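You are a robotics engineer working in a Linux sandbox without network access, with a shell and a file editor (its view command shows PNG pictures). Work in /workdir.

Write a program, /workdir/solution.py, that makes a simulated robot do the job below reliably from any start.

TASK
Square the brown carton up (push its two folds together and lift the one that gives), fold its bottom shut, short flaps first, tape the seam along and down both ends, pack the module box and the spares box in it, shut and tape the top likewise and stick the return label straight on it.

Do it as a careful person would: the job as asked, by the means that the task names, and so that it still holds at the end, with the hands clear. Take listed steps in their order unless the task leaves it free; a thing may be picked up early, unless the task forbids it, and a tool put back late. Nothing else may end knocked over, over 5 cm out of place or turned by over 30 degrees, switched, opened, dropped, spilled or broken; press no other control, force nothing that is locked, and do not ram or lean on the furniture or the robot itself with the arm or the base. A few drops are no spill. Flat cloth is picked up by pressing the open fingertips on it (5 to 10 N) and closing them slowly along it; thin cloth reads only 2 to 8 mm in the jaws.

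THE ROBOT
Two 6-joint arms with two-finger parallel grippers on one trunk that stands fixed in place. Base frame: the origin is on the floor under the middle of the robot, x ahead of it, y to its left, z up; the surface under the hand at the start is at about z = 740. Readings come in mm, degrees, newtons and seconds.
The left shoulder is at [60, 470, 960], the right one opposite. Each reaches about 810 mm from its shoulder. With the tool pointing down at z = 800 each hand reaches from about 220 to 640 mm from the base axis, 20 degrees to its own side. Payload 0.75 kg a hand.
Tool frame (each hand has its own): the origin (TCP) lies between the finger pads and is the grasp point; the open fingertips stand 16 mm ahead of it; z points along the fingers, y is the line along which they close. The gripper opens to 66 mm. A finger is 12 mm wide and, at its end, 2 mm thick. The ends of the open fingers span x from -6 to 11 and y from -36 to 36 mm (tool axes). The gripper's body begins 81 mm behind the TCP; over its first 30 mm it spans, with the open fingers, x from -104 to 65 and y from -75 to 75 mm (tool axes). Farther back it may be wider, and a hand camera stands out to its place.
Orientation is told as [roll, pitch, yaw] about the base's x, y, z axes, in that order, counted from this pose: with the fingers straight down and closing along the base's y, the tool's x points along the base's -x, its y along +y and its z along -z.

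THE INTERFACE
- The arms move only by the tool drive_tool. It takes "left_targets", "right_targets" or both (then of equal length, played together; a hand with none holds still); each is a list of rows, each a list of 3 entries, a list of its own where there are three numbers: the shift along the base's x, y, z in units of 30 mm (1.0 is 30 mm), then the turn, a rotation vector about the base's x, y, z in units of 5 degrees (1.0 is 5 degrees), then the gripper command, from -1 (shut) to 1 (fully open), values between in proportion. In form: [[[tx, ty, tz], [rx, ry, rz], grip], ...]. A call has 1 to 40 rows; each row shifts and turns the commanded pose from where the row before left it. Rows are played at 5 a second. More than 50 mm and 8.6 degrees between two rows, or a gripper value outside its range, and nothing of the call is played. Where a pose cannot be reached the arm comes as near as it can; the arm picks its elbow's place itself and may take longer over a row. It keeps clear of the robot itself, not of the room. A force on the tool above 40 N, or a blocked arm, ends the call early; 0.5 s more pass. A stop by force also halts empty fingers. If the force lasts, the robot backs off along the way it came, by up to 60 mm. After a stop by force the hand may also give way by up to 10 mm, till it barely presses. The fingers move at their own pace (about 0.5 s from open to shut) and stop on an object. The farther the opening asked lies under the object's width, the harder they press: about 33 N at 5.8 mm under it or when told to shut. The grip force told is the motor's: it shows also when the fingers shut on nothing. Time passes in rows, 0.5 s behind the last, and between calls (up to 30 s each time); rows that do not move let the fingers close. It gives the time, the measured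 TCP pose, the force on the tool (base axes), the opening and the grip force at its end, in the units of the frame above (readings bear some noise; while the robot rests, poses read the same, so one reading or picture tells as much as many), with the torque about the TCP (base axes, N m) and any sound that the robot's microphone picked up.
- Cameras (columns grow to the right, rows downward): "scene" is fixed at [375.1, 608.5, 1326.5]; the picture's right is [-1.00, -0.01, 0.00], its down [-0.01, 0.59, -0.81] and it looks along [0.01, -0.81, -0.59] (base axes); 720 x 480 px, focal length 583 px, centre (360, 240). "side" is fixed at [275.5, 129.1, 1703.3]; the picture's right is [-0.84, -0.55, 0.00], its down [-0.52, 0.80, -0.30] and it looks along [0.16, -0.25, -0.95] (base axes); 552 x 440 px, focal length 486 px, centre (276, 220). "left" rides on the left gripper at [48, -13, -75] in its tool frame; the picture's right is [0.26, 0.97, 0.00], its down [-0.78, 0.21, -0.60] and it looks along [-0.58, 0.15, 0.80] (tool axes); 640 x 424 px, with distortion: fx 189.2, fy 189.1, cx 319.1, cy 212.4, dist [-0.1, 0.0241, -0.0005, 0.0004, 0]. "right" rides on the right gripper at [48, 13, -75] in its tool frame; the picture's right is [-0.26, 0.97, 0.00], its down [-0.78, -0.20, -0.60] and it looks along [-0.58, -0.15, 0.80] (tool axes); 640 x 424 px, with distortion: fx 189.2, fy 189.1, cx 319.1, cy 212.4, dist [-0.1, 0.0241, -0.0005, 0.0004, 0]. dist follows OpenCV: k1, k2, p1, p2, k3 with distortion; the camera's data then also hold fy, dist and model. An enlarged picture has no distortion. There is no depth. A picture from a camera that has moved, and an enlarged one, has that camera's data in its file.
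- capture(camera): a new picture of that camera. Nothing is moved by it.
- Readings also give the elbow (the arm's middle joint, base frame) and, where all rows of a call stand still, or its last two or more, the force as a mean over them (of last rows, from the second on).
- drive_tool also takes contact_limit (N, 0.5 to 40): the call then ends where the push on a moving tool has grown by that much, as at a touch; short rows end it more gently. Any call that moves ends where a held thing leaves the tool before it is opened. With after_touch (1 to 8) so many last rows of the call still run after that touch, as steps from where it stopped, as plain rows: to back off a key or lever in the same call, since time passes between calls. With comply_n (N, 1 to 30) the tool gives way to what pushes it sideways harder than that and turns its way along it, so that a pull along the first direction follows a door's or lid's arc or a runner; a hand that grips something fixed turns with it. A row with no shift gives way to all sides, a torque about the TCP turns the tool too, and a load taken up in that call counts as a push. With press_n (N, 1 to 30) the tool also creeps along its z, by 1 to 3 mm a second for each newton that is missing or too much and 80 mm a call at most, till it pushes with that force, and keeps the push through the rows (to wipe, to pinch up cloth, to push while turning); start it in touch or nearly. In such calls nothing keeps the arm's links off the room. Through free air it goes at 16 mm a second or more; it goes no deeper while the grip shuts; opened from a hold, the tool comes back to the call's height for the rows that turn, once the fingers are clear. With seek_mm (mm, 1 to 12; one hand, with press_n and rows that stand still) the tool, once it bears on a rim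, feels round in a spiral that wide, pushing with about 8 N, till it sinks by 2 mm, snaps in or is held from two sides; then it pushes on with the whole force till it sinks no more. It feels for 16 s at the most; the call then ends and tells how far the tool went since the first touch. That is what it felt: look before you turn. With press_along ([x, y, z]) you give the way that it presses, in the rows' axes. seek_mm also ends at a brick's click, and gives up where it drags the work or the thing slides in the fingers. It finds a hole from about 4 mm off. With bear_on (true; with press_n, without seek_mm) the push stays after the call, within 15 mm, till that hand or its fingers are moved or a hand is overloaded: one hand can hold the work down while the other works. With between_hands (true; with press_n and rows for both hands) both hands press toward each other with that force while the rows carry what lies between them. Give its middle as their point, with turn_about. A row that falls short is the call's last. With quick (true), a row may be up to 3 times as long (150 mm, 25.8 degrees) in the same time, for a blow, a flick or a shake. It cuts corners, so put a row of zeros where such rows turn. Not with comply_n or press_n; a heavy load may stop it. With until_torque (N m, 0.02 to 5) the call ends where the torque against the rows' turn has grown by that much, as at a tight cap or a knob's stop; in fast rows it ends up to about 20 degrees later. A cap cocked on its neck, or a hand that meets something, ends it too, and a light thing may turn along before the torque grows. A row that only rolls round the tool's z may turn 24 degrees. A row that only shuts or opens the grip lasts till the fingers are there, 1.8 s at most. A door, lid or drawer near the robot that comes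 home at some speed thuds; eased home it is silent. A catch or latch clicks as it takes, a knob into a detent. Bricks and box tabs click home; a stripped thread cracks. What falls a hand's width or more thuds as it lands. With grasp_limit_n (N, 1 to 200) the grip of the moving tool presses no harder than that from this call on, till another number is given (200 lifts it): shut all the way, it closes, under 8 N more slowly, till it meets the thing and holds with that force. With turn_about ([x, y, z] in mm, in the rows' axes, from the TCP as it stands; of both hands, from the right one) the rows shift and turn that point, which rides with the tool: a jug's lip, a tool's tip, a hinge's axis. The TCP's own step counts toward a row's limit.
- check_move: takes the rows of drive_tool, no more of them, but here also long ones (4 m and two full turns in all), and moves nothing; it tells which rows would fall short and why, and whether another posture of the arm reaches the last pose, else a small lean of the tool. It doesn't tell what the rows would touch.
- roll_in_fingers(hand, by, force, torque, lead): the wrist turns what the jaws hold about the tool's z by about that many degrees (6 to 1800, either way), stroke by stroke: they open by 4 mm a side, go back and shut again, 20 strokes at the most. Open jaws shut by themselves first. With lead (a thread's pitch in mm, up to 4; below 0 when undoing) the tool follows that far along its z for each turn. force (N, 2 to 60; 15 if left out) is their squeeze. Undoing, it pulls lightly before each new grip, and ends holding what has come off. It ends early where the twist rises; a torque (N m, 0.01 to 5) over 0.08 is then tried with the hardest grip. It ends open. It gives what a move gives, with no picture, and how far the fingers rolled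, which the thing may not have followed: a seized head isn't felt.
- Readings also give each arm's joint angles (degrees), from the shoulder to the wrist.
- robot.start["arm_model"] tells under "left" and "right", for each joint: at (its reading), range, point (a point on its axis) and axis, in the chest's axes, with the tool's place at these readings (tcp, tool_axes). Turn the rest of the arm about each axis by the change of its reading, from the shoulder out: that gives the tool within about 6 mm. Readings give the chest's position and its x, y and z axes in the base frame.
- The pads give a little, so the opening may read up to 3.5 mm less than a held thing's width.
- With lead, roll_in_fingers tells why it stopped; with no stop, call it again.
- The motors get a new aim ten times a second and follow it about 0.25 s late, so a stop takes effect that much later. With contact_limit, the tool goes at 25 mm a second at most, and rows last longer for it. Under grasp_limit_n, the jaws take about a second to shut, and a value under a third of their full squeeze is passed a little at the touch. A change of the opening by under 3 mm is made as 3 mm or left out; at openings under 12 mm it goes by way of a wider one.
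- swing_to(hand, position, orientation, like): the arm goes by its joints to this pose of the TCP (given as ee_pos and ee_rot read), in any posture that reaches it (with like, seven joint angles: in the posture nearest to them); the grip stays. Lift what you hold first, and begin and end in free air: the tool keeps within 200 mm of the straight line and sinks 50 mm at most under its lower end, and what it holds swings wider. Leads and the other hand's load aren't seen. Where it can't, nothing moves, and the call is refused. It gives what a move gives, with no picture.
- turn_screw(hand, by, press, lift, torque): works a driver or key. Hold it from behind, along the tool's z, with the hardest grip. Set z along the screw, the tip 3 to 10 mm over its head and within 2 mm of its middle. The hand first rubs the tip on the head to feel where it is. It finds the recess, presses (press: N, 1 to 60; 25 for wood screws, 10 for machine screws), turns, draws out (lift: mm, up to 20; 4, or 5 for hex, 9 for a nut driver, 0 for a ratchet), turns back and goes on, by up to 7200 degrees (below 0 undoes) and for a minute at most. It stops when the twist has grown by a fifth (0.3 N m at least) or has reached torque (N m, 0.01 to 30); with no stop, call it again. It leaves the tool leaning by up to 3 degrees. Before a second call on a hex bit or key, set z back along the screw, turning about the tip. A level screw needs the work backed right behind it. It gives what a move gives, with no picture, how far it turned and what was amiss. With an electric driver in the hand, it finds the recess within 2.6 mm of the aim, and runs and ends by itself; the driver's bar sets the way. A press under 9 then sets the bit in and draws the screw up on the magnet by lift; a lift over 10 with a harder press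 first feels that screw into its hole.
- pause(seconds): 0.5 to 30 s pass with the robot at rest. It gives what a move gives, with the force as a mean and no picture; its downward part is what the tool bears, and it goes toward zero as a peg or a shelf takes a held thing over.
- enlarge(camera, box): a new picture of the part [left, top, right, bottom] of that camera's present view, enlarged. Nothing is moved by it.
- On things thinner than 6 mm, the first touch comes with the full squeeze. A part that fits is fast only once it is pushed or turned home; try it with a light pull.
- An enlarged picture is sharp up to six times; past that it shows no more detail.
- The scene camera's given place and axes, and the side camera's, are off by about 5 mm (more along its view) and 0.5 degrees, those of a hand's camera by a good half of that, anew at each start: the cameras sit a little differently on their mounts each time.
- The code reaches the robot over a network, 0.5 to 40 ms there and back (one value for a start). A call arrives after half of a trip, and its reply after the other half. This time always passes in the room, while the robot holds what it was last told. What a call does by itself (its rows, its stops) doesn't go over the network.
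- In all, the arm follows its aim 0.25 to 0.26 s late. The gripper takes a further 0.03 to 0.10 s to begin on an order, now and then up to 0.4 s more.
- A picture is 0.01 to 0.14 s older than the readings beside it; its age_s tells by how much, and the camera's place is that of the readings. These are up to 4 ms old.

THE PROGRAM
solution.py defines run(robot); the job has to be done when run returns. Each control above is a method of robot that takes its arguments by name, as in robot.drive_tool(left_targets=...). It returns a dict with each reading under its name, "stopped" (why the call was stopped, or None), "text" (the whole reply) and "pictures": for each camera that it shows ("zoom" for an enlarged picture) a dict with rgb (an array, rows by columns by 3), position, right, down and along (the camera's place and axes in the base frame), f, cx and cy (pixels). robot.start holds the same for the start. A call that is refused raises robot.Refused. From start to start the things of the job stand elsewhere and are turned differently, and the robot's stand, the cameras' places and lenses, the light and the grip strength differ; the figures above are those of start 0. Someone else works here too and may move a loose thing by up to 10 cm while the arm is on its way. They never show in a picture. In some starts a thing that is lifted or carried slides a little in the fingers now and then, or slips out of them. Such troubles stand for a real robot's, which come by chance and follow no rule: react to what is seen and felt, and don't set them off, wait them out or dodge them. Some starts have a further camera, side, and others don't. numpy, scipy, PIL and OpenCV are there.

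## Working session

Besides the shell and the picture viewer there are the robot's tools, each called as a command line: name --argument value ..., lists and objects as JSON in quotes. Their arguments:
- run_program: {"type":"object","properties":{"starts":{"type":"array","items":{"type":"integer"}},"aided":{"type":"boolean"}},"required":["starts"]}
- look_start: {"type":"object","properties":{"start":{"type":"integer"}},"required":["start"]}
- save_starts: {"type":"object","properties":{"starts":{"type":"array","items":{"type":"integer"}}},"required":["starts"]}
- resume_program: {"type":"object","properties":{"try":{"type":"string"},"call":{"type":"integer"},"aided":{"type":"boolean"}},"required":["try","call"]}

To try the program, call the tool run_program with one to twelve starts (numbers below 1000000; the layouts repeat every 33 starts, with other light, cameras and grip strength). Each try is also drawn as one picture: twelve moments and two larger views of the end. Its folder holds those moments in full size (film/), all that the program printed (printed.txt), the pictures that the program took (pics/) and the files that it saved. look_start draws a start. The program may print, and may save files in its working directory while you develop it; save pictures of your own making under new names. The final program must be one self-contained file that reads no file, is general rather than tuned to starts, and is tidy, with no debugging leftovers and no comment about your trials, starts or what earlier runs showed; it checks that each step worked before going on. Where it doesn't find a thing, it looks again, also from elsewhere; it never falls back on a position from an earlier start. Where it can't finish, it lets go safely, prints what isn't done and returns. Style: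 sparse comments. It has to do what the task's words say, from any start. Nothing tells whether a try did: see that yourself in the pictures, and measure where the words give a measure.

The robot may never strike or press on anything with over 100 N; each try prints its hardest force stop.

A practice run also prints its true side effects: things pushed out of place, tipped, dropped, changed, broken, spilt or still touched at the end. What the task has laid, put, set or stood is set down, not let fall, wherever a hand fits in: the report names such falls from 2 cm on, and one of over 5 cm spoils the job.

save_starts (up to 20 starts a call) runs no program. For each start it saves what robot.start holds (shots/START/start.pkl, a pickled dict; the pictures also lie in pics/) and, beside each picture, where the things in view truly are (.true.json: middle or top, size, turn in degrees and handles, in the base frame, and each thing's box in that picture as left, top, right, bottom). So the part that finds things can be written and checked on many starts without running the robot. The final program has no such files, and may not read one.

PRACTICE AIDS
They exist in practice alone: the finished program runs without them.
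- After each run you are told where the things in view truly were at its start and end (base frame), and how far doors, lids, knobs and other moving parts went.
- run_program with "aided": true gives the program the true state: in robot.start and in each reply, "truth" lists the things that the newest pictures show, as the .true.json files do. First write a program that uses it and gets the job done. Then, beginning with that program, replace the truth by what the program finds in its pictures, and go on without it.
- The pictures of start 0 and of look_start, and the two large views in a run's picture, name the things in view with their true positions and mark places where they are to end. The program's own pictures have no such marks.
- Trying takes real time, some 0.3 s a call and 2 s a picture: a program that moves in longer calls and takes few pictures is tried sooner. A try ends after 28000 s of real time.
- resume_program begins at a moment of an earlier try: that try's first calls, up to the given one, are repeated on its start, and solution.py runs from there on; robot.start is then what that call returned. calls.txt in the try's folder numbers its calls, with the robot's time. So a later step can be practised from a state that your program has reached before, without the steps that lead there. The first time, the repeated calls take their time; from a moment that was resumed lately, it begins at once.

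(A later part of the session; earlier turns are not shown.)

View /tmp/o.png

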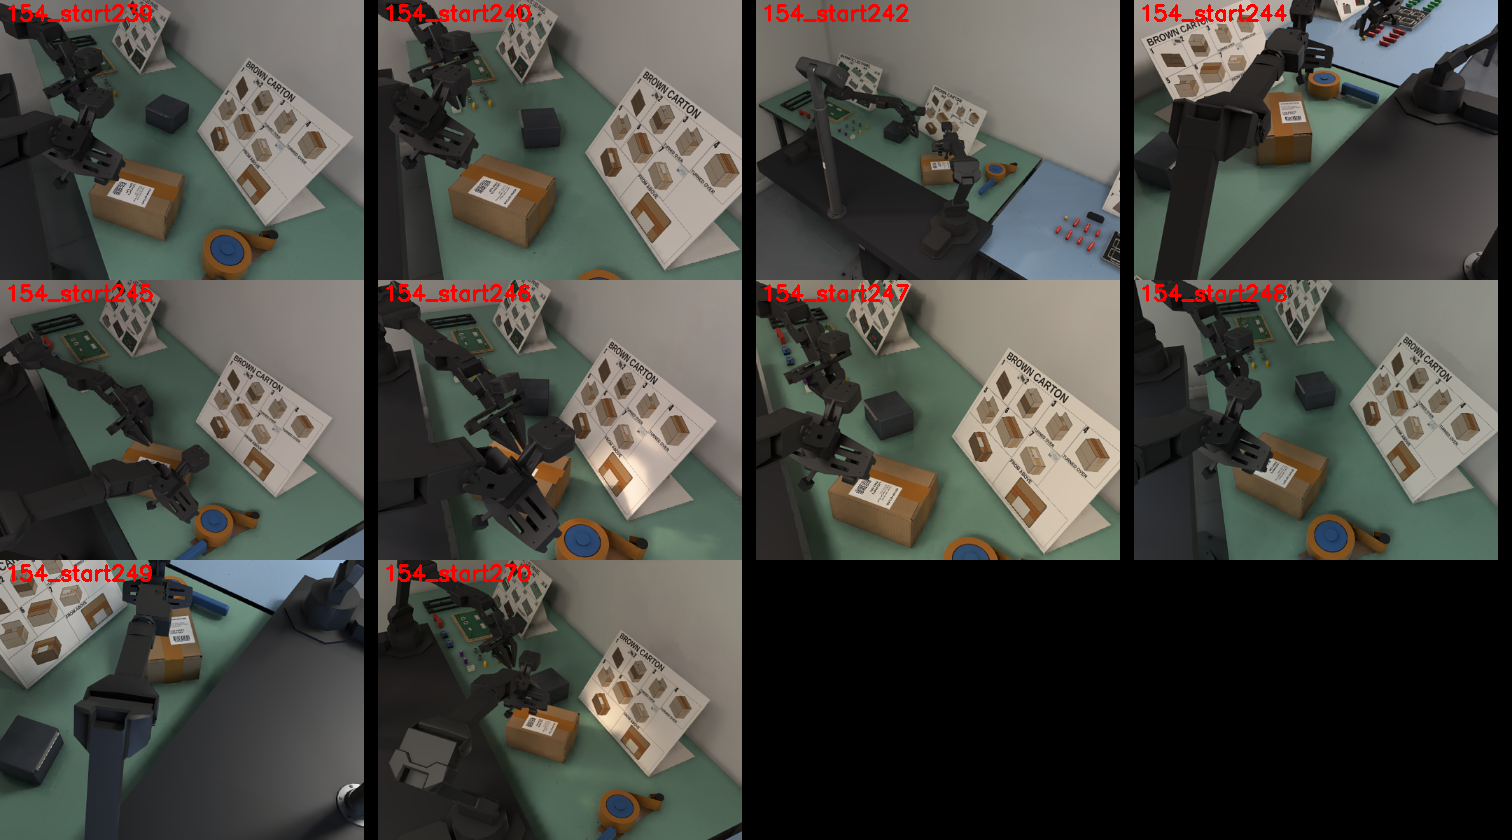

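```bash
cd /workdir; cat b.sh; ./b.sh "Dev.tries = 8"; cat src/plan.py; cat S L
```

```text
#!/bin/bash
# b.sh "python settings" [run call]  -> solution.py with hooks; with run+call embeds the state for resume
cd /workdir/src; cat base.py view.py shape.py see.py arm.py ways.py plan.py know.py job.py hook.py > ../solution.py; echo "$1" >> ../solution.py
if [ -n "$2" ]; then python3 - "$2" "$3" <<'P'
import sys, pickle, zlib, base64, glob
S = pickle.load(open(glob.glob(f'/workdir/runs/{sys.argv[1]}*/log.pkl')[0], 'rb'))[1]
s = [s for s in S.values() if pickle.loads(s)[0] == int(sys.argv[2])][0]
open('/workdir/solution.py', 'a').write(f'Dev.STATE = {base64.b64encode(zlib.compress(s))!r}\n'); print('resume at call', pickle.loads(s)[0])
P
fi
python3 -m py_compile ../solution.py; python3 -m pyflakes ../solution.py 2>/dev/null | grep -v "imported but\|redefinition"

# ---------------------------------------------------------------- planning

def footprint(*clouds, below=55):
    """A map of what these clouds of points sweep, low over the bench."""
    out = np.zeros(GRID.shape[:2], np.float32)
    for P in clouds:
        P = P[P[:, 2] < BENCH + below, :2]
        if len(P):
            cv2.fillConvexPoly(out, cv2.convexHull(np.rint((P - GRID[0, 0]) / CELL).astype(np.int32)[:, ::-1].copy()), below)
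    return out


def places(xs, ys, yaws): return np.stack(np.meshgrid(xs, ys, yaws), -1).reshape(-1, 3).astype(float)


def spread_out(X, P):
    """The points P of a thing's own frame, at each of the places X."""
    c, s = cd(X[:, 2:]), sd(X[:, 2:])
    return np.dstack([X[:, :1] + c * P[:, 0] - s * P[:, 1], X[:, 1:2] + s * P[:, 0] + c * P[:, 1], 0 * c + P[:, 2] + BENCH])


def low(P, below):
    """The lowest of these points in each square centimetre."""
    P = P[np.argsort(P[:, 2])]
    P = P[P[:, 2] < below]
    return P[np.unique((P[:, :2] / 10).round(), axis=0, return_index=True)[1]]


def tube_cloud(tube, path):
    P = at(inv(tube.middle()), cloud(tube.faces(tube.x), 30))
    return np.vstack([at(M, P) for M in path])


def plan_station(room, front):
    """Where the carton is to stand while it is shut and packed."""
    X = places([np.clip(front + 170, 380, 430)], np.arange(-170, -85, 8), [-46])
    clear = room(spread_out(X, cloud(block([0, 0, 10], [207, 147, 1]), 10))).min(1)
    x, y, yaw = X[clear.clip(0, 25).argmax()]
    return A([x, y, yaw + np.interp(y, [-140, -90], [0, 3])])


def plan_squaring(flat, boxes, room, front, station, slack=0):
    """Where to square the carton up, and the clouds of points that this sweeps."""
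    C0, slab, core = flat.pose(), cloud(flat.local, 15), cloud(block([69.5, 0, 6], [315, 218, 1]), 15)
    tubes = [Tube('lying', [0, 0, 0], a) for a in (22, 45, 90, 115, OVERBEND)]
    walls = np.vstack([cloud(t.faces(t.x), 20) - BENCH * EZ for t in tubes])
    parts = [low(hand_cloud(way), 130) for way in squaring(np.eye(4)).values()] + [low(np.vstack([slab, walls]), 130)]
    X = np.vstack([flat.x, places(np.arange(300, 481, 10), np.arange(-220, 161, 10), np.arange(-110, -49, 5))])
    edge = np.minimum(spread_out(X, A([[-110, 0, 0], [255, 0, 0]]))[..., 0].min(1) - 30, X[:, 0] + 70 * cd(X[:, 2]) - 95)
    X = X[(edge > front - slack) & (spread_out(X, low(walls[walls[:, 2] > 25], 95))[..., 0].min(1) > TRUNK[0] + 17 - slack / 2)]
    clear = A([room(P).min() for x in np.array_split(X, 40) for P in spread_out(x, np.vstack(parts))])
    X, clear = X[clear >= 10 - slack], clear[clear >= 10 - slack]
    cost = norm(X[:, :2] - flat.x[:2]) + 2 * np.abs(X[:, 2] - flat.x[2])
    cost += (80 + 30 * slack) * (cost > 0) - 14 * clear.clip(0, 25)
    for thing in boxes:
        P = np.vstack(parts)
        cost += 150 * (Room(0 * GRID[..., 0], [thing])(spread_out(X, P[P[:, 2] < 55])).min(1) < 15)
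    touching = room(at(C0, core)) == 0
    for x in X[np.argsort(cost)]:
        C, tube = place(x), Tube('lying', x, 80)
        stages = [blend(C0, C, s) for s in np.linspace(0, 1, 9)]
        if (room(A([at(T, core) for T in stages])) == 0)[:, ~touching].any() or spare(squaring(C)) < 8 - slack:
            continue
        way, path = standing(tube, station)
        carried = tube_cloud(tube, path)
        if min(ease('right', way)[0] - 8, room(carried).min() - 10, room(hand_cloud(way, 66)).min() - 10) < -slack:
            continue
        ways = {} if (x == flat.x).all() else dragging(C0, C, room)
        if all(ease(h, way)[0] > 10 - slack and room(hand_cloud(way)).min() >= 5 for h, way in ways.items()):
            return x, [*map(hand_cloud, ways.values()), np.vstack([at(T, slab) for T in stages]), carried] + [at(C, P) for P in parts]


def plan_flip(tube, room, front):
    """Where to land the carton when it is turned over, and which way round to turn it."""
    best = -999, None
    shape = at(inv(up(tube.pose(), 97)), cloud(tube.faces(tube.x), 30))
    X = places(np.arange(np.clip(front + 120, 340, 460), 461, 20), tube.x[1] + np.arange(10, 111, 20), tube.x[2] - 67 + A([-24, -12, 0, 12, 24]))
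    for x in X[np.argsort(norm(X - tube.x[:3] - [-10, 40, -67]))]:
        for sense in (1, -1):
            ways, path = flipping(tube.x, x, sense)
            clear = min(room(np.vstack([at(M, shape) for M in path[-8:]])).min(),
                        *(room(hand_cloud(way[-5:], 66)).min() for way in ways.values()))
            if clear - 10 > best[0]:
                best = max(best, (min(spare(ways), clear - 10), (x, sense)), key=lambda pair: pair[0])
        if best[0] > 7:
            break
    if best[0] < 1:
        raise Trouble('there is no room to turn the carton over')
    return best[1]


def flip_clouds(tube, x, sense):
    ways, path = flipping(tube.x, x, sense)
    shape = at(inv(up(tube.pose(), 97)), cloud(tube.faces(tube.x), 30))
    landed = Tube('upright', x)
    return [np.vstack([at(M, shape) for M in path] + [cloud(landed.faces(landed.x), 30)])] + [hand_cloud(way, 66) for way in ways.values()]


def plan_carry(h, thing, Q, room, P=None, margin=0):
    """A way on which that hand brings the box from P to Q, or None."""
    P, shape = thing.pose() if P is None else P, cloud(thing.local, 20)
    for high in (75, 115, 205, 290):
        if room(A([at(tf([*T[:2, 3], BENCH + high], T[:3, :3]), shape) for T in dense([P, Q], 20)])).min() > 15:
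            break
    ends = sorted((Q @ tf(R=rz(about)) for about in (0, 180)), key=lambda T: norm(turn_between(P, T)))
    best = 3 + margin, None
    for way in (carrying(thing, P, end, high, turn, tilt) for tilt in (0, 10, 20, 30) for end in ends for turn in (0, 180)):
        score = ease(h, way)[0]
        if score > best[0]:
            best = max(best, (min(score, room(hand_cloud(way[:3], 66)).min() - 1), way), key=lambda pair: pair[0])
        if best[0] > 8 + margin:
            break
    return best[1]


def graspable(thing, P, room, margin): return any(plan_carry(h, thing, P, room, P, margin) for h in HANDS)


def plan_drawing(thing, room, front):
    """A hand, and a place to which it can draw a hemmed-in box so that the box can be taken up."""
    P, shape, steps = thing.pose(), cloud(thing.local, 15), np.arange(-140, 141, 20)
    X = thing.x + places(steps, steps, [0])
    for slack in (0, 5):
        for Q in map(place, X[np.argsort(norm(X - thing.x))][1:]):
            clear = room(A([at(blend(P, Q, s), shape) for s in np.linspace(0, 1, 6)]))
            on_bench = at(Q, shape)[:, 0].min() > front - 5 * slack and Q[0, 3] > front + 25
            if (clear < 5).sum(1).argmax() or clear[-1].min() < 20 - 2 * slack or not on_bench or not graspable(thing, Q, room, 12 - slack):
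                continue
            for h in HANDS:
                way = drawing(h, thing, Q, room)
                if ease(h, way)[0] > 5 and room(hand_cloud(way)).min() >= 10 - slack:
                    return h, Q
    raise Trouble(f'the {thing.name} is hemmed in')


def plan_parking(thing, room, keep_out, front, goal=None):
    """A hand and a free place for the box, or None; given a goal, a place from which the right hand takes it on to there."""
    shape = np.vstack([cloud(thing.local, 15), cloud(block([0, 0, 20], [30, 90, 10]), 15)])
    X = places(np.arange(front + 30, 600, 15), np.arange(-120, 451, 15), np.arange(0, 180, 22.5))
    P = spread_out(X, low(shape, 50))
    clear = np.minimum(room(P).min(1), Room(keep_out, [])(P).min(1))
    on_bench = spread_out(X, thing.local.reshape(-1, 3))[..., 0].min(1) > front - 10
    far = norm(X[:, :2] - SHOULDER['right'][:2])
    cost = (far.clip(540) if goal is not None else 0.3 * norm(X[:, :2] - thing.x[:2]) + 100 * (far > 575)) - 4 * clear + 2 * (280 - X[:, 0]).clip(0)
    order = np.argsort(cost)
    X = X[order[((clear >= 15) & on_bench & (norm(X[:, :2] - SHOULDER['left'][:2]) < 660))[order]]]
    for margin in (8, 4, 0):
        for Q in map(place, X[:150]):
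            for h in HANDS if goal is None or plan_carry('right', thing, goal, room, Q, margin) else ():
                found = plan_carry(h, thing, Q, room, margin=margin)
                if found and room(hand_cloud(found[4:], 66)).min() >= 10:
                    return h, Q


def gun_ease(x, carton):
    way = reaching_gun(place(x))
    return min(ease('right', way)[0], Room(0 * GRID[..., 0], [carton])(hand_cloud(way, 50)).min() - 5)


def plan_gun(gun, home, carton, room):
    """The nearest place to `home` from which the gun can be taken up."""
    X, shape = home + places(np.arange(-30, 121, 10), np.arange(-120, 21, 20), [0, 12, 24, -12]), cloud(gun.local, 20)
    X = X[room(spread_out(X, shape)).min(1) >= 10]
    for x in X[np.argsort(norm((X - home) * [1, 1, 3]))]:
        if min(gun_ease(x + off, carton) for off in ([0, 0, 0], [-8, 6, -2])) > 4:
            return x
    raise Trouble('the tape gun is out of reach')
#!/bin/bash
# S n : steps and troubles of the last n runs
cd /workdir; date; for r in $(ls -t runs | head -$1); do echo "== $r $(grep STEP runs/$r/log.txt | sed 's/\[\([0-9]*\)\] STEP \([0-9]*\).*/\2@\1/' | tr '\n' ' ')"; grep "TROUB\|CRASH\|HELD label\|SEE label \[" runs/$r/log.txt | sed 's/(the readings are from//' | cut -c1-190; done
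#!/bin/bash
# L run from [to]
awk -v a=${2:-0} -v b=${3:-9999} '{n=substr($1,2)+0; if (n>=a && n<=b) print}' runs/$1*/log.txt | grep -v "tour:" | sed -e 's/ 0d / /g; s/-0\b/0/g; s/ w0.0//g; s/w66.0/o/g; s/w65.[0-9]/o/g; s/(the readings are.*//' | cut -c1-${W:-200}
```

run_program --starts '[248,242]' --aided true

```text
start 248: the program ran to its end; ended at 1432 s after 747 calls; force stops 0; side effects: none; picture: runs/155_start248/film.png
truly, at the start (base frame, mm): brown carton middle [433.0, 14.0, 742.0], turned -86.0 degrees; module box middle [448.0, 164.0, 755.0], turned -178.0 degrees; brown carton inside top [391.0, 11.0, 813.0], turned -86.0 degrees; spares box middle [479.0, 275.0, 756.0], turned -153.0 degrees; return label middle [582.0, 251.0, 815.0], turned -87.0 degrees; guide pin middle [440.0, 510.0, 753.0], turned -87.0 degrees; label feeder middle [615.0, 252.0, 777.0], turned -87.0 degrees; guide pin middle [500.0, 510.0, 753.0], turned -95.0 degrees; power socket middle [375.0, 510.0, 749.0], turned 3.0 degrees; brown carton back bottom flap middle [359.0, -132.0, 751.0], turned to 0.0 degrees (shut 90.0, open 0.0); magnet foot middle [435.0, 565.0, 750.0], turned -88.0 degrees; brown carton front bottom flap middle [350.0, 8.0, 742.0], turned to 0.0 degrees (shut 90.0, open 0.0); magnet foot middle [495.0, 565.0, 750.0], turned -86.0 degrees; brown carton left bottom flap middle [352.0, 38.0, 748.0], turned to 0.0 degrees (shut 90.0, open 0.0); capacitor middle [370.0, 565.0, 753.0], turned -95.0 degrees; brown carton right bottom flap middle [365.0, -161.0, 744.0], turned to -0.0 degrees (shut 90.0, open 0.0)
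truly, at the end (base frame, mm): brown carton middle [456.0, -39.0, 790.0], turned -45.0 degrees; module box middle [403.0, -88.0, 762.0], turned -45.0 degrees; brown carton inside top [405.0, -90.0, 748.0], turned -45.0 degrees; spares box middle [404.0, -89.0, 793.0], turned 135.0 degrees; return label middle [379.0, -112.0, 840.0], turned -135.0 degrees; brown carton left top flap middle [357.0, -43.0, 834.0], turned to 89.9 degrees (shut 90.0, open 0.0); brown carton back top flap middle [378.0, -113.0, 838.0], turned to 90.2 degrees (shut 90.0, open 0.0); brown carton front top flap middle [431.0, -64.0, 838.0], turned to 90.2 degrees (shut 90.0, open 0.0); brown carton left wall middle [332.0, -17.0, 790.0], turned to 91.1 degrees (shut 90.0, open 0.0); brown carton back wall middle [353.0, -139.0, 790.0], turned to 88.9 degrees (shut 90.0, open 0.0); brown carton right top flap middle [452.0, -135.0, 834.0], turned to 89.9 degrees (shut 90.0, open 0.0); brown carton left bottom flap middle [357.0, -43.0, 745.0], turned to 89.7 degrees (shut 90.0, open 0.0); brown carton right wall middle [477.0, -161.0, 790.0], turned to 91.1 degrees (shut 90.0, open 0.0); brown carton back bottom flap middle [378.0, -113.0, 742.0], turned to 90.0 degrees (shut 90.0, open 0.0); brown carton front bottom flap middle [431.0, -64.0, 742.0], turned to 90.0 degrees (shut 90.0, open 0.0); blue tape gun middle [432.0, -310.0, 769.0], turned 10.0 degrees
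truly, parts that move: brown carton back bottom flap turns from 90 (shut) to 0 (open) degrees: 0 at the start, 0 to 90.4 on the way, 90 at the end; brown carton front bottom flap turns from 90 (shut) to 0 (open) degrees: 0 at the start, -0.2 to 90.4 on the way, 90 at the end; brown carton left bottom flap turns from 90 (shut) to 0 (open) degrees: 0 at the start, 0 to 104.2 on the way, 89.7 at the end; brown carton right bottom flap turns from 90 (shut) to 0 (open) degrees: -0 at the start, -0 to 108.7 on the way, 89.7 at the end; brown carton back wall turns from 90 (shut) to 0 (open) degrees: 178 at the start, 45 to 178 on the way, 88.9 at the end; brown carton right top flap turns from 90 (shut) to 0 (open) degrees: -0 at the start, -0 to 108.1 on the way, 89.9 at the end; brown carton back top flap turns from 90 (shut) to 0 (open) degrees: 0 at the start, -57.8 to 90.4 on the way, 90.2 at the end; brown carton left wall turns from 90 (shut) to 0 (open) degrees: 2 at the start, 2 to 135 on the way, 91.1 at the end
[573] 8 the right arm is at the end of a joint

start 242: the program ran to its end; ended at 1231 s after 679 calls; force stops 0; side effects: none; picture: runs/155_start242/film.png
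truly, at the start (base frame, mm): brown carton middle [365.0, -53.0, 742.0], turned -112.0 degrees; module box middle [317.0, 171.0, 755.0], turned -43.0 degrees; brown carton inside top [326.0, -37.0, 813.0], turned -112.0 degrees; spares box middle [332.0, 355.0, 756.0], turned -7.0 degrees; return label middle [472.0, 250.0, 815.0], turned -82.0 degrees; brown carton left bottom flap middle [302.0, 5.0, 748.0], turned to 0.0 degrees (shut 90.0, open 0.0); brown carton front bottom flap middle [287.0, -21.0, 742.0], turned to 0.0 degrees (shut 90.0, open 0.0); brown carton left wall middle [376.0, -25.0, 748.0], turned to 2.0 degrees (shut 90.0, open 0.0); label feeder middle [505.0, 255.0, 777.0], turned -82.0 degrees; brown carton back bottom flap middle [235.0, -151.0, 751.0], turned to 0.0 degrees (shut 90.0, open 0.0); brown carton back wall middle [313.0, -182.0, 751.0], turned to 178.0 degrees (shut 90.0, open 0.0); brown carton left top flap middle [451.0, -55.0, 748.0], turned to 0.0 degrees (shut 90.0, open 0.0); brown carton front top flap middle [443.0, -84.0, 742.0], turned to 0.0 degrees (shut 90.0, open 0.0); brown carton back top flap middle [391.0, -214.0, 751.0], turned to 0.0 degrees (shut 90.0, open 0.0); guide pin middle [390.0, 460.0, 753.0], turned -87.0 degrees; power socket middle [325.0, 460.0, 749.0], turned 3.0 degrees
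truly, at the end (base frame, mm): brown carton middle [429.0, -116.0, 790.0], turned -44.0 degrees; module box middle [376.0, -167.0, 762.0], turned -45.0 degrees; brown carton inside top [379.0, -167.0, 748.0], turned -44.0 degrees; spares box middle [375.0, -167.0, 793.0], turned -44.0 degrees; return label middle [355.0, -188.0, 840.0], turned -134.0 degrees; brown carton left top flap middle [329.0, -121.0, 834.0], turned to 89.9 degrees (shut 90.0, open 0.0); brown carton back top flap middle [351.0, -190.0, 838.0], turned to 90.2 degrees (shut 90.0, open 0.0); brown carton front top flap middle [404.0, -141.0, 838.0], turned to 90.2 degrees (shut 90.0, open 0.0); brown carton left wall middle [304.0, -95.0, 790.0], turned to 91.6 degrees (shut 90.0, open 0.0); brown carton back wall middle [326.0, -216.0, 790.0], turned to 88.4 degrees (shut 90.0, open 0.0); brown carton right top flap middle [426.0, -211.0, 834.0], turned to 89.9 degrees (shut 90.0, open 0.0); brown carton left bottom flap middle [329.0, -121.0, 745.0], turned to 89.7 degrees (shut 90.0, open 0.0); brown carton back bottom flap middle [351.0, -190.0, 742.0], turned to 90.0 degrees (shut 90.0, open 0.0); brown carton front bottom flap middle [404.0, -141.0, 742.0], turned to 90.0 degrees (shut 90.0, open 0.0); blue tape gun middle [536.0, -410.0, 769.0], turned -3.0 degrees; label feeder middle [505.0, 255.0, 777.0], turned -82.0 degrees
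truly, parts that move: brown carton left bottom flap turns from 90 (shut) to 0 (open) degrees: 0 at the start, 0 to 109.1 on the way, 89.7 at the end; brown carton front bottom flap turns from 90 (shut) to 0 (open) degrees: 0 at the start, -0.8 to 90.4 on the way, 90 at the end; brown carton left wall turns from 90 (shut) to 0 (open) degrees: 2 at the start, 2 to 135 on the way, 91.6 at the end; brown carton back bottom flap turns from 90 (shut) to 0 (open) degrees: 0 at the start, -1 to 90.4 on the way, 90 at the end; brown carton back wall turns from 90 (shut) to 0 (open) degrees: 178 at the start, 45 to 178 on the way, 88.4 at the end; brown carton left top flap turns from 90 (shut) to 0 (open) degrees: 0 at the start, 0 to 108.9 on the way, 89.9 at the end; brown carton front top flap turns from 90 (shut) to 0 (open) degrees: 0 at the start, -56.9 to 90.4 on the way, 90.2 at the end; brown carton back top flap turns from 90 (shut) to 0 (open) degrees: 0 at the start, -60 to 90.4 on the way, 90.2 at the end
[40] 1 stopped in row 6 (left hand): the held thing left the tool; the commanded pose is now the measured one
```

```bash
cd /workdir; cp keep/final_v6.py solution.py; ./S 2; W=190 ./L 155_start248 520 660; cat src/base.py | sed -n 60,196p
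```

```text
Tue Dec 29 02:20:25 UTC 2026
== 155_start248 0@0 1@26 2@115 3@152 4@290 5@316 6@348 7@410 8@469 9@673 10@698 11@747 
[573] TROUBLE the right arm is at the end of a joint seal:1940 g:2274 tape:1907 go:831 vet:769
[707] HELD label m0.78 [-1.6 -0.6 -2.2] [0.1 0.6 -0.3] err [-20 24 20] yaw -0 tilt 22 vs 33
[747] SEE label [378 -110 -135] m0.89 s92 err [-1 2 0] z840 t0
== 155_start242 0@0 1@26 2@148 3@172 4@291 5@324 6@356 7@414 8@478 9@605 10@629 11@679 
[40] TROUBLE stopped in row 6 (left hand): the held thing left the tool; the commanded pose is now the measured o square_up:1654 make_room:1642 clear_away:1619 park:1611 carry:1571 lift:1541
[638] HELD label m0.79 [-1.5 -0.3 1 ] [0.4 0.2 -0.1] err [-26 18 21] yaw 0 tilt 23 vs 33
[679] SEE label [351 -188 -134] m0.95 s89 err [-4 0 0] z840 t0
[522] SEE carton upright [405 -89 -45 89 93 90 31 90] m0.94 s109 err [-1 3 1 0 3 0 0 0] z790 up1.000
[523] fold_l:1798 l [407 0 897] e[0 2 2] F[-8 8 2]
[524] fold_l:1799 l [398 -13 892] e[1 -1 4] F[-1 3 3]
[525] fold_l:1802 l [384 -22 873] e[-3 0 -1] 1d F[3 2 6] | r [393 -119 840] e[2 -3 -3] 1d F[4 2 26]
[526] fold_l:1802 l [375 -26 848] e[-8 0 -9] 2d F[6 -3 8] | r [393 -119 840] e[2 -3 -3] 1d F[5 2 25]
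[527] fold_l:1802 l [374 -26 844] e[-8 1 1] 1d F[-8 11 30] | r [393 -119 839] e[3 -3 -4] 1d F[5 3 21]
[528] fold_l:1822 l [376 -27 851] e[-6 -1 1] 1d F[-1 2 -2]
[529] fold_l:1824 l [386 -29 854] e[9 6 3] 1d F[0 3 -1] w21.7
[530] fold_l:1824 l [381 -36 855] e[10 6 4] 1d F[-5 14 5] w45.1
[531] fold_l:1824 l [378 -44 857] e[12 6 6] 1d F[-3 12 4] o
[532] fold_l:1825 l [374 -44 844] e[8 6 0] 1d F[5 -4 17] o
[533] fold_l:1826 r [392 -118 940] e[1 -2 -3] F[1 0 -6]
[534] fold_l:1828 r [322 -182 992] e[1 0 3] F[7 8 2]
[537] SEE carton upright [405 -91 -46 90 95 90 91 90] m0.91 s166 err [-1 2 0 1 5 0 2 0] z790 up1.000 of [165, 60, 81, 137, 155, 143, 90]
[538] take_g:1852 r [322 -182 992] e[1 0 2] F[6 7 2] w49.2
[539] grasp:1525 r [408 -322 824] e[5 3 13] 2d F[5 5 -10] w49.2
[540] grasp:1525 r [403 -326 807] e[0 -1 -3] F[0 0 4] w49.2
[543] SEE tape gun [431 -304 11] m0.86 s153 err [3 4 1] z769 t0
[544] grasp:1525 r [403 -329 807] e[0 -2 -4] 1d F[3 1 0] w49.2
[545] grasp:1526 r [402 -328 780] e[1 -1 -2] 1d F[-5 -2 5] w49.2
[546] grasp:1527 r [402 -328 782] e[1 -1 0] F[4 5 -10] w49.2
[549] SEE tape gun [431 -305 10] m0.81 s157 err [3 3 0] z769 t0
[550] grasp:1529 r [401 -328 752] e[0 -1 -2] F[-4 -2 7] w49.2
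[551] grasp:1532 r [402 -328 752] e[0 -1 -2] F[-2 -2 6] w21.9
[552] lift:1541 r [405 -327 814] e[2 0 3] 1d F[6 4 -12] w21.9
[552] MARK tape
[553] HELD tape gun m0.81 [3.7 0.2 0.7] [1 -8.6 0.5] err centre [5 3 -1] handle [6 2 -1]
[554] tape:1885 r [507 -423 925] e[-91 -158 -48] 68d F[2 0 -11] w21.9
[555] tape:1885 r [598 -269 976] e[0 -3 3] F[2 0 0] w21.9
[558] HELD tape gun m0.88 [0.4 0.4 0.8] [0.1 0.5 0.5] err centre [4 -1 -3] handle [5 0 -3]
[559] tape:1890 r [599 -270 928] e[1 -5 2] F[-16 -2 -4] w21.9
[560] tape:1891 r [598 -265 927] e[0 0 0] F[-13 -2 -4] w21.9
[561] tape:1893 r [588 -254 921] e[1 -1 -6] 1d F[21 2 -7] w21.9
[562] roll_o:1871 l [373 -43 844] e[7 7 -1] 1d F[-4 8 20] o | r [583 -250 925] e[-6 7 3] 2d F[-8 -5 -3] w22.9 heard: rip
[563] roll_o:1871 l [373 -43 844] e[7 7 -1] 1d F[-4 9 19] o | r [583 -249 949] e[-7 7 -6] 3d F[10 -4 -11] w23.0 heard: rip
[564] tape:1895 l [373 -43 844] e[7 7 -1] 1d F[-1 6 17] o | r [579 -244 989] e[1 0 -7] 1d F[17 3 -7] w22.2
[565] tape:1896 r [546 -209 1003] e[3 0 -1] 1d F[17 4 -3] w22.0
[566] tape:1897 r [546 -211 1001] e[3 -2 -4] F[15 2 2] w21.9 heard: rip
[567] tape:1898 r [474 -137 1013] e[-5 6 -5] 2d F[12 6 2] w21.9 heard: rip, rip
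[568] tape:1899 l [366 -49 871] e[0 1 -4] 1d F[1 1 -7] o
[569] tape:1900 l [398 0 877] e[2 2 2] 1d F[-9 8 1] w33.0
[570] tape:1901 l [397 -1 845] e[2 1 2] 1d F[1 0 5] w33.0
[571] tape:1902 l [398 -1 844] e[2 1 1] 1d F[2 -2 20] w32.8
[572] tape:1903 r [265 62 989] e[-20 7 -12] 3d F[-1 -16 -6] w21.9 heard: rip, rip, rip, rip
[573] tape:1904 l [397 0 844] e[2 2 1] 1d F[3 -4 22] w32.2 | r [236 98 974] e[-6 0 3] 2d F[2 -21 -5] w21.9
[573] TROUBLE the right arm is at the end of a joint seal:1940 g:2274 tape:1907 go:831 vet:769
[576] MARK let_go
[577] let_go:2112 l [396 0 890] e[-1 0 -4] F[0 0 -7] w33.0
[578] let_go:2112 r [188 97 997] e[-4 -2 -1] 1d F[4 -18 -8] w21.9
[579] put_ba:1558 l [401 330 991] e[1 0 1] F[9 -4 1] w33.0
[580] put_ba:1558 r [470 -172 971] e[67 155 160] 50d F[6 10 -13] w21.9 heard: snap
[581] put_ba:1558 r [406 -327 811] e[3 0 0] 1d F[0 0 3] w21.9
[582] set_do:1546 r [406 -327 775] e[4 1 3] 1d F[-7 -2 3] w21.9
[583] set_do:1548 r [401 -328 752] e[0 -1 -2] 1d F[-5 -2 8] w21.9
[584] set_do:1551 r [402 -327 752] e[1 0 -2] 1d F[-3 -2 6] w49.9
[585] set_do:1554 r [402 -327 814] e[1 0 0] F[5 3 -8] w49.9
[586] review:1468 l [340 16 988] e[0 0 -1] F[-4 6 -2] w33.0 | r [368 -253 959] e[47 -70 -30] 29d F[0 1 -7] w49.9
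[587] review:1468 l [340 15 989] e[1 -1 -1] F[-4 6 -1] w33.0 | r [320 -181 994] e[-1 2 4] 1d F[0 1 -7] w49.9
[590] SEE carton upright [405 -89 -45 90 95 90 92 90] m0.95 s225 err [-1 2 0 1 5 0 2 0] z790 up1.000 of [224, 53, 112, 218, 224, 168, 153]
[591] fold_l:1795 r [320 -180 996] e[-1 3 6] 1d F[2 2 -3]
[592] fold_l:1796 r [397 -146 926] e[1 -1 -1] 1d F[-10 -5 0]
[595] SEE carton upright [405 -88 -45 90 95 90 93 90] m0.93 s152 err [0 3 0 1 5 0 2 0] z790 up1.000
[596] fold_l:1798 r [390 -119 867] e[1 -1 0] 1d F[2 2 4]
[597] fold_l:1799 r [390 -117 854] e[-2 -1 -2] F[-6 -4 2]
[598] fold_l:1802 l [341 14 989] e[1 -2 0] F[-1 3 1] w33.0 | r [389 -120 840] e[-3 -5 -3] 1d F[0 -3 27]
[599] fold_l:1795 l [341 14 989] e[2 -2 0] F[2 -3 3]
[600] fold_l:1796 l [374 22 914] e[1 1 0] F[2 -2 4]
[603] SEE carton upright [405 -87 -45 90 90 90 96 90] m0.90 s117 err [0 4 0 1 0 0 5 0] z790 up1.000
[604] fold_l:1798 l [385 -22 868] e[0 1 1] F[-8 8 3]
[605] fold_l:1799 l [384 -26 858] e[1 -1 2] F[2 -2 4]
[606] fold_l:1802 l [381 -23 844] e[-1 2 1] F[-5 11 30] | r [389 -121 840] e[-3 -5 -3] 1d F[-3 -3 26]
[607] fold_l:1822 l [381 -23 845] e[-2 2 -5] 1d F[-1 0 -6]
[608] fold_l:1824 l [376 -33 846] e[-2 0 -4] 1d F[-1 0 -6] w22.0
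[609] fold_l:1824 l [371 -41 851] e[-1 0 0] F[-6 12 2] w44.0
[610] fold_l:1824 l [365 -49 851] e[-1 0 0] F[-5 11 2] o
[611] fold_l:1825 l [365 -48 844] e[-1 1 -1] 1d F[1 -2 17] o
[612] fold_l:1826 r [393 -116 942] e[1 -1 -1] 1d F[1 0 -6]
[613] fold_l:1828 r [322 -180 993] e[0 1 3] F[7 8 2]
[616] SEE carton upright [405 -89 -45 90 96 90 91 90] m0.91 s181 err [0 2 0 1 5 0 1 0] z790 up1.000 of [180, 58, 75, 133, 151, 136, 97]
[617] take_g:1852 r [321 -180 992] e[-1 0 3] F[2 2 -2] w49.4
[618] grasp:1525 r [407 -325 824] e[4 2 13] 2d F[5 6 -8] w49.4
[619] grasp:1525 r [402 -328 808] e[-1 -1 -3] F[-2 -1 4] w49.4
[622] SEE tape gun [433 -305 10] m0.88 s162 err [3 3 0] z769 t0
[623] grasp:1525 r [404 -328 808] e[-1 -1 -3] F[-6 -2 2] w49.4
[624] grasp:1526 r [403 -328 781] e[0 0 -1] F[-6 -3 4] w49.4
[627] SEE tape gun [433 -305 10] m0.80 s145 err [3 3 0] z769 t0
[628] grasp:1529 r [403 -330 752] e[0 -2 -3] 1d F[-4 -2 7] w49.4
[629] grasp:1532 r [404 -329 752] e[1 -1 -3] F[-4 -2 4] w21.9
[630] lift:1541 r [407 -327 813] e[2 1 2] 1d F[7 4 -12] w21.9
[630] MARK tape
[631] HELD tape gun m0.85 [4.3 0.5 0.3] [1.1 -8.4 0.4] err centre [5 3 -1] handle [6 3 -2]
[632] tape:1885 r [511 -422 924] e[-89 -162 -49] 68d F[1 1 -11] w21.9
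[633] tape:1885 r [600 -264 976] e[0 -4 3] 1d F[2 0 0] w21.9
[636] HELD tape gun m0.87 [0.3 0.3 1.2] [0.6 0.2 0.3] err centre [5 1 -4] handle [6 0 -5]
[637] tape:1890 r [601 -266 929] e[1 -4 1] 1d F[-4 1 -1] w21.9
[638] tape:1891 r [600 -263 928] e[0 -1 0] F[-2 -1 0] w21.9
[639] tape:1893 r [590 -253 922] e[2 -3 -6] 1d F[22 2 -8] w21.9
[640] roll_o:1871 l [365 -48 844] e[-1 1 -1] 1d F[-5 2 24] o | r [585 -248 927] e[-6 5 3] 2d F[-6 -6 -2] w23.0 heard: rip
[641] roll_o:1871 l [365 -48 844] e[-2 1 -1] 1d F[-5 4 24] o | r [586 -248 951] e[-6 5 -6] 2d F[6 -3 -12] w23.0 heard: rip
[642] tape:1895 l [365 -48 844] e[-2 1 -1] 1d F[-3 5 20] o | r [579 -241 990] e[0 0 -8] 1d F[11 1 -9] w22.1
[643] tape:1896 r [547 -205 1003] e[2 2 -3] 1d F[19 5 -4] w22.1
[644] tape:1897 r [546 -208 1000] e[2 -2 -6] 1d F[11 3 0] w21.9 heard: rip
[645] tape:1898 r [473 -134 1013] e[-6 7 -7] 2d F[13 8 0] w21.9 heard: rip, rip
[646] tape:1899 l [365 -49 870] e[-2 0 -5] 1d F[0 0 -7] o
[647] tape:1900 l [397 0 876] e[2 0 1] F[-9 7 1] w33.0
[648] tape:1901 l [397 -1 845] e[2 0 2] 1d F[1 1 4] w33.0
[649] tape:1902 l [397 0 844] e[2 0 1] 1d F[1 -2 22] w32.8
[650] tape:1903 r [261 63 987] e[-21 8 -15] 4d F[-1 -16 -5] w21.9 heard: rip, rip, rip, rip
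[651] tape:1904 l [397 0 844] e[2 0 1] 2d F[2 -3 22] w32.7 | r [231 100 972] e[-8 2 1] 2d F[2 -23 -4] w21.9
[652] tape:1907 l [397 0 844] e[2 0 1] 2d F[2 -3 22] w32.6 | r [216 114 925] e[-7 -1 1] 2d F[3 -26 -3] w21.9
[653] roll_o:1871 l [397 0 844] e[2 0 1] 2d F[9 -10 21] w32.5 | r [233 101 919] e[3 -7 -5] 2d F[-6 29 -9] w22.1 heard: rip
[654] roll_o:1871 l [395 1 844] e[1 2 1] 1d F[6 -5 25] w33.5 | r [233 101 902] e[3 -7 4] 2d F[-5 -1 2] w22.1 heard: rip
[655] tape:1912 r [216 112 907] e[-7 -2 -10] F[-2 12 -10] w22.1
[656] tape:1914 r [441 -99 1085] e[2 3 -2] 1d F[3 5 -9] w22.1 heard: snap
[657] seal:1941 l [395 0 854] e[1 1 -4] F[0 -1 -6] w33.0
[658] seal:1942 l [400 48 921] e[1 -1 -1] F[11 -9 -3] w33.0
[659] put_ba:1558 l [400 329 988] e[0 -1 -2] F[3 0 -6] w33.0 | r [431 -322 869] e[26 5 58] 12d F[8 6 -13] w22.1
[660] put_ba:1558 l [400 329 989] e[0 -1 -1] F[4 -2 -3] w33.0 | r [408 -328 812] e[3 0 1] 1d F[-2 -2 2] w22.1
def tool(p, head, tilt=0.0, roll=0.0):
    """Fingertips at p, leaning by `tilt` so that they point toward `head`; `roll` turns about the fingers."""
    R = rz(head) @ ry(-tilt) @ rz(roll) @ DOWN
    return tf(A(p, float) - 16 * R[:, 2], R)


def eye(p, dist, head, tilt, roll=0.0):
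    """The tool pose whose camera sees p clear of the fingers, from that distance and direction."""
    R = rz(head) @ ry(-tilt) @ rz(roll) @ DOWN
    S = R @ ry(10)
    return tf(A(p, float) - dist * R[:, 2] - S @ [48, 0, -75], S)


# ---------------------------------------------------------------- kinematics

SHOULDER = {'left': A([60.0, 470, 960]), 'right': A([60.0, -470, 960])}
TRUNK = A([171.0, 829])  # x and z of its upper front edge
PILLAR = A([120.0, 912])  # radius and top of what bears each shoulder
HULL = A([[x, s * y, z, r] for s in (-1, 1) for x, y, z, r in (  # balls that enclose a hand
    (0, 30, -9, 22), (-2, 32, -44, 37), (21, 52, -49, 15), (-1, 52, -89, 33), (56, 10, -83, 14),
    (-92, 11, -114, 25), (-47, 0, -123, 37), (3, 0, -152, 43), (0, 0, -200, 30))], float)
SIGN = {'left': -1, 'right': 1}
UPPER, FORE, HAND, BEND = np.hypot(300, 60), 300.0, 200.0, np.degrees(np.arctan2(60, 300))
LIMITS = A([[-175, -104, 2, -175, -105, -175], [175, 70, 178, 175, 126, 175]], float)
STIFF = np.radians([77, 265, 227, 45, 55, 20])
FRICTION = A([0.13, 0.65, 0.4, 0.18, 0.13, 0.17])


def chain(h, q):
    """The tool's pose, and a point and the direction of each joint's axis."""
    s = SIGN[h]
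    R0 = rz(s * q[0])
    elbow = SHOULDER[h] + R0 @ ry(q[1]) @ [60, 0, 300]
    R2 = R0 @ ry(q[1] + q[2])
    w = elbow + FORE * R2[:, 2]
    R3 = R2 @ rz(s * q[3])
    R = R3 @ ry(q[4]) @ rz(s * q[5])
    return (tf(w + HAND * R[:, 2], R), A([SHOULDER[h], SHOULDER[h], elbow, w, w, w]),
            A([s * EZ, R0[:, 1], R0[:, 1], s * R2[:, 2], R3[:, 1], s * R[:, 2]]))


def fk(h, q): return chain(h, q)[0]
def foot(h, error): return nudge(tf(SHOULDER[h]), error[6:12]) @ tf(-SHOULDER[h])


def ik(h, T, flip=False):
    s = SIGN[h]
    w = T[:3, 3] - HAND * T[:3, 2] - SHOULDER[h]
    d = norm(w)
    if not 100 < d < UPPER + FORE - 0.5:
        return None
    head, slope = np.degrees(np.arctan2([w[1], np.hypot(w[0], w[1])], [w[0], w[2]]))
    a, b = np.degrees(np.arccos([(UPPER**2 + d**2 - FORE**2) / (2 * UPPER * d),
                                 (UPPER**2 + FORE**2 - d**2) / (2 * UPPER * FORE)]))
    M = (rz(head) @ ry(slope - a + 180 - b)).T @ T[:3, :3]
    q4, q5, q6 = np.degrees(np.arctan2([M[1, 2], np.hypot(M[0, 2], M[1, 2]), M[2, 1]], [M[0, 2], M[2, 2], -M[2, 0]]))
    if flip:
        q4, q5, q6 = wrap(q4 + 180), -q5, wrap(q6 + 180)
    return A([s * head, slope - a - BEND, 180 - b + BEND, s * q4, q5, s * q6])


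def follow(h, T, q0):
    """The joint angles for T that lie nearest to q0."""
    q = ik(h, T)
    if q is None:
        return None
    both = q, q * [1, 1, 1, 1, -1, 1] + [0, 0, 0, 180, 0, 180]
    return min((q0 + wrap(c - q0) for c in both), key=lambda c: np.abs(c - q0).sum())


def dense(way, step=30.0, turn=8.0):
    out = way[:1]
    for T0, T1 in zip(way, way[1:]):
        n = int(max(norm(T1[:3, 3] - T0[:3, 3]) / step, norm(turn_between(T0, T1)) / turn)) + 1
        out += [blend(T0, T1, (i + 1) / n) for i in range(n - 1)] + [T1]
    return out


def ease(h, way, flips=(False, True)):
    """How many degrees the joints have to spare along these poses, and whether the wrist is flipped for that."""
    way, best = dense(way), (-99.0, False)
    P = A([at(T, HULL[:, :3]) for T in way])
    beyond = P[..., ::2] - TRUNK, np.dstack([norm((P - SHOULDER[h])[..., :2]), P[..., 2]]) - PILLAR
    off_body = (np.minimum(norm(A(beyond).clip(0)), norm(P - SHOULDER[h]) - 85) - HULL[:, 3]).min()
    for flip in flips:
        Q = [ik(h, way[0], flip)]
        for T in way:
            if Q[-1] is not None:
                Q.append(follow(h, T, Q[-1]))
        if Q[-1] is None:
            break
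        Q = A(Q)
        spare = min((Q - LIMITS[0]).min(), (LIMITS[1] - Q).min(), Q[:, 2].min() - BEND - 5,
                    45 - np.abs(np.diff(Q, axis=0)).max(), 2 * np.abs(Q[:, 4]).min() - 8, off_body)
        best = max(best, (float(spare), flip))
        if spare > 10:
            break
    return best


def swing(h, q0, q1, floor, outline):
    """Joint angles from q0 to q1: the wrist goes round the shoulder, with the hand's outline above floor(points)."""
    wrists = [at(fk(h, q), [0, 0, -HAND]) - SHOULDER[h] for q in (q0, q1)]
    w0, w1 = (A([norm(w[:2]), w[2]]) for w in wrists)
    n = int(max(np.abs(q1 - q0).max() / 4, norm(w1 - w0) / 25)) + 1

    def angles(s, more):
        w = w0 + s * (w1 - w0) + more
        w *= min(1, (UPPER + FORE - 1) / norm(w))
        q = q0 + s * (q1 - q0)
        q[1:3] = ik(h, tf(SHOULDER[h] + [w[0], 0, w[1] + HAND]))[1:3]
        return q

    def lack(q):
        P = at(fk(h, q), outline)
        return np.maximum([150 - norm((P - SHOULDER[h])[:, :2]).min(), (floor(P) - P[:, 2]).max()], 0)

    def rise(s, more):
        return [angles(s, more * k) for k in np.arange(0, 1, 25 / max(norm(more), 25))]

    S, more = np.linspace(0, 1, n + 1), np.zeros((n + 1, 2))
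    for _ in range(3):
        more += [lack(angles(s, m)) for s, m in zip(S, more)]
    more = (more - 25 * np.abs(np.arange(n + 1) - np.arange(n + 1)[:, None])[..., None]).max(1)
    return A(rise(0, more[0]) + [angles(s, m) for s, m in zip(S, more)] + rise(1, more[-1])[::-1])


def lead(h, q, push, point, load):
    """How far the soft joints must be aimed ahead to bear the arm, a load and a push at a point of the tool."""
    T, P, ax = chain(h, q)

    def torque(p, force, n=6):
        return (ax * np.cross(p - P, force)).sum(1) * (np.arange(6) < n) / 1000

    return (torque(P[2], 5.5 * EZ, 2) + torque(P[3], 7 * EZ, 3) + torque(at(T, point), push)
            + torque(at(T, load[1]), load[0] * EZ)) / STIFF
```

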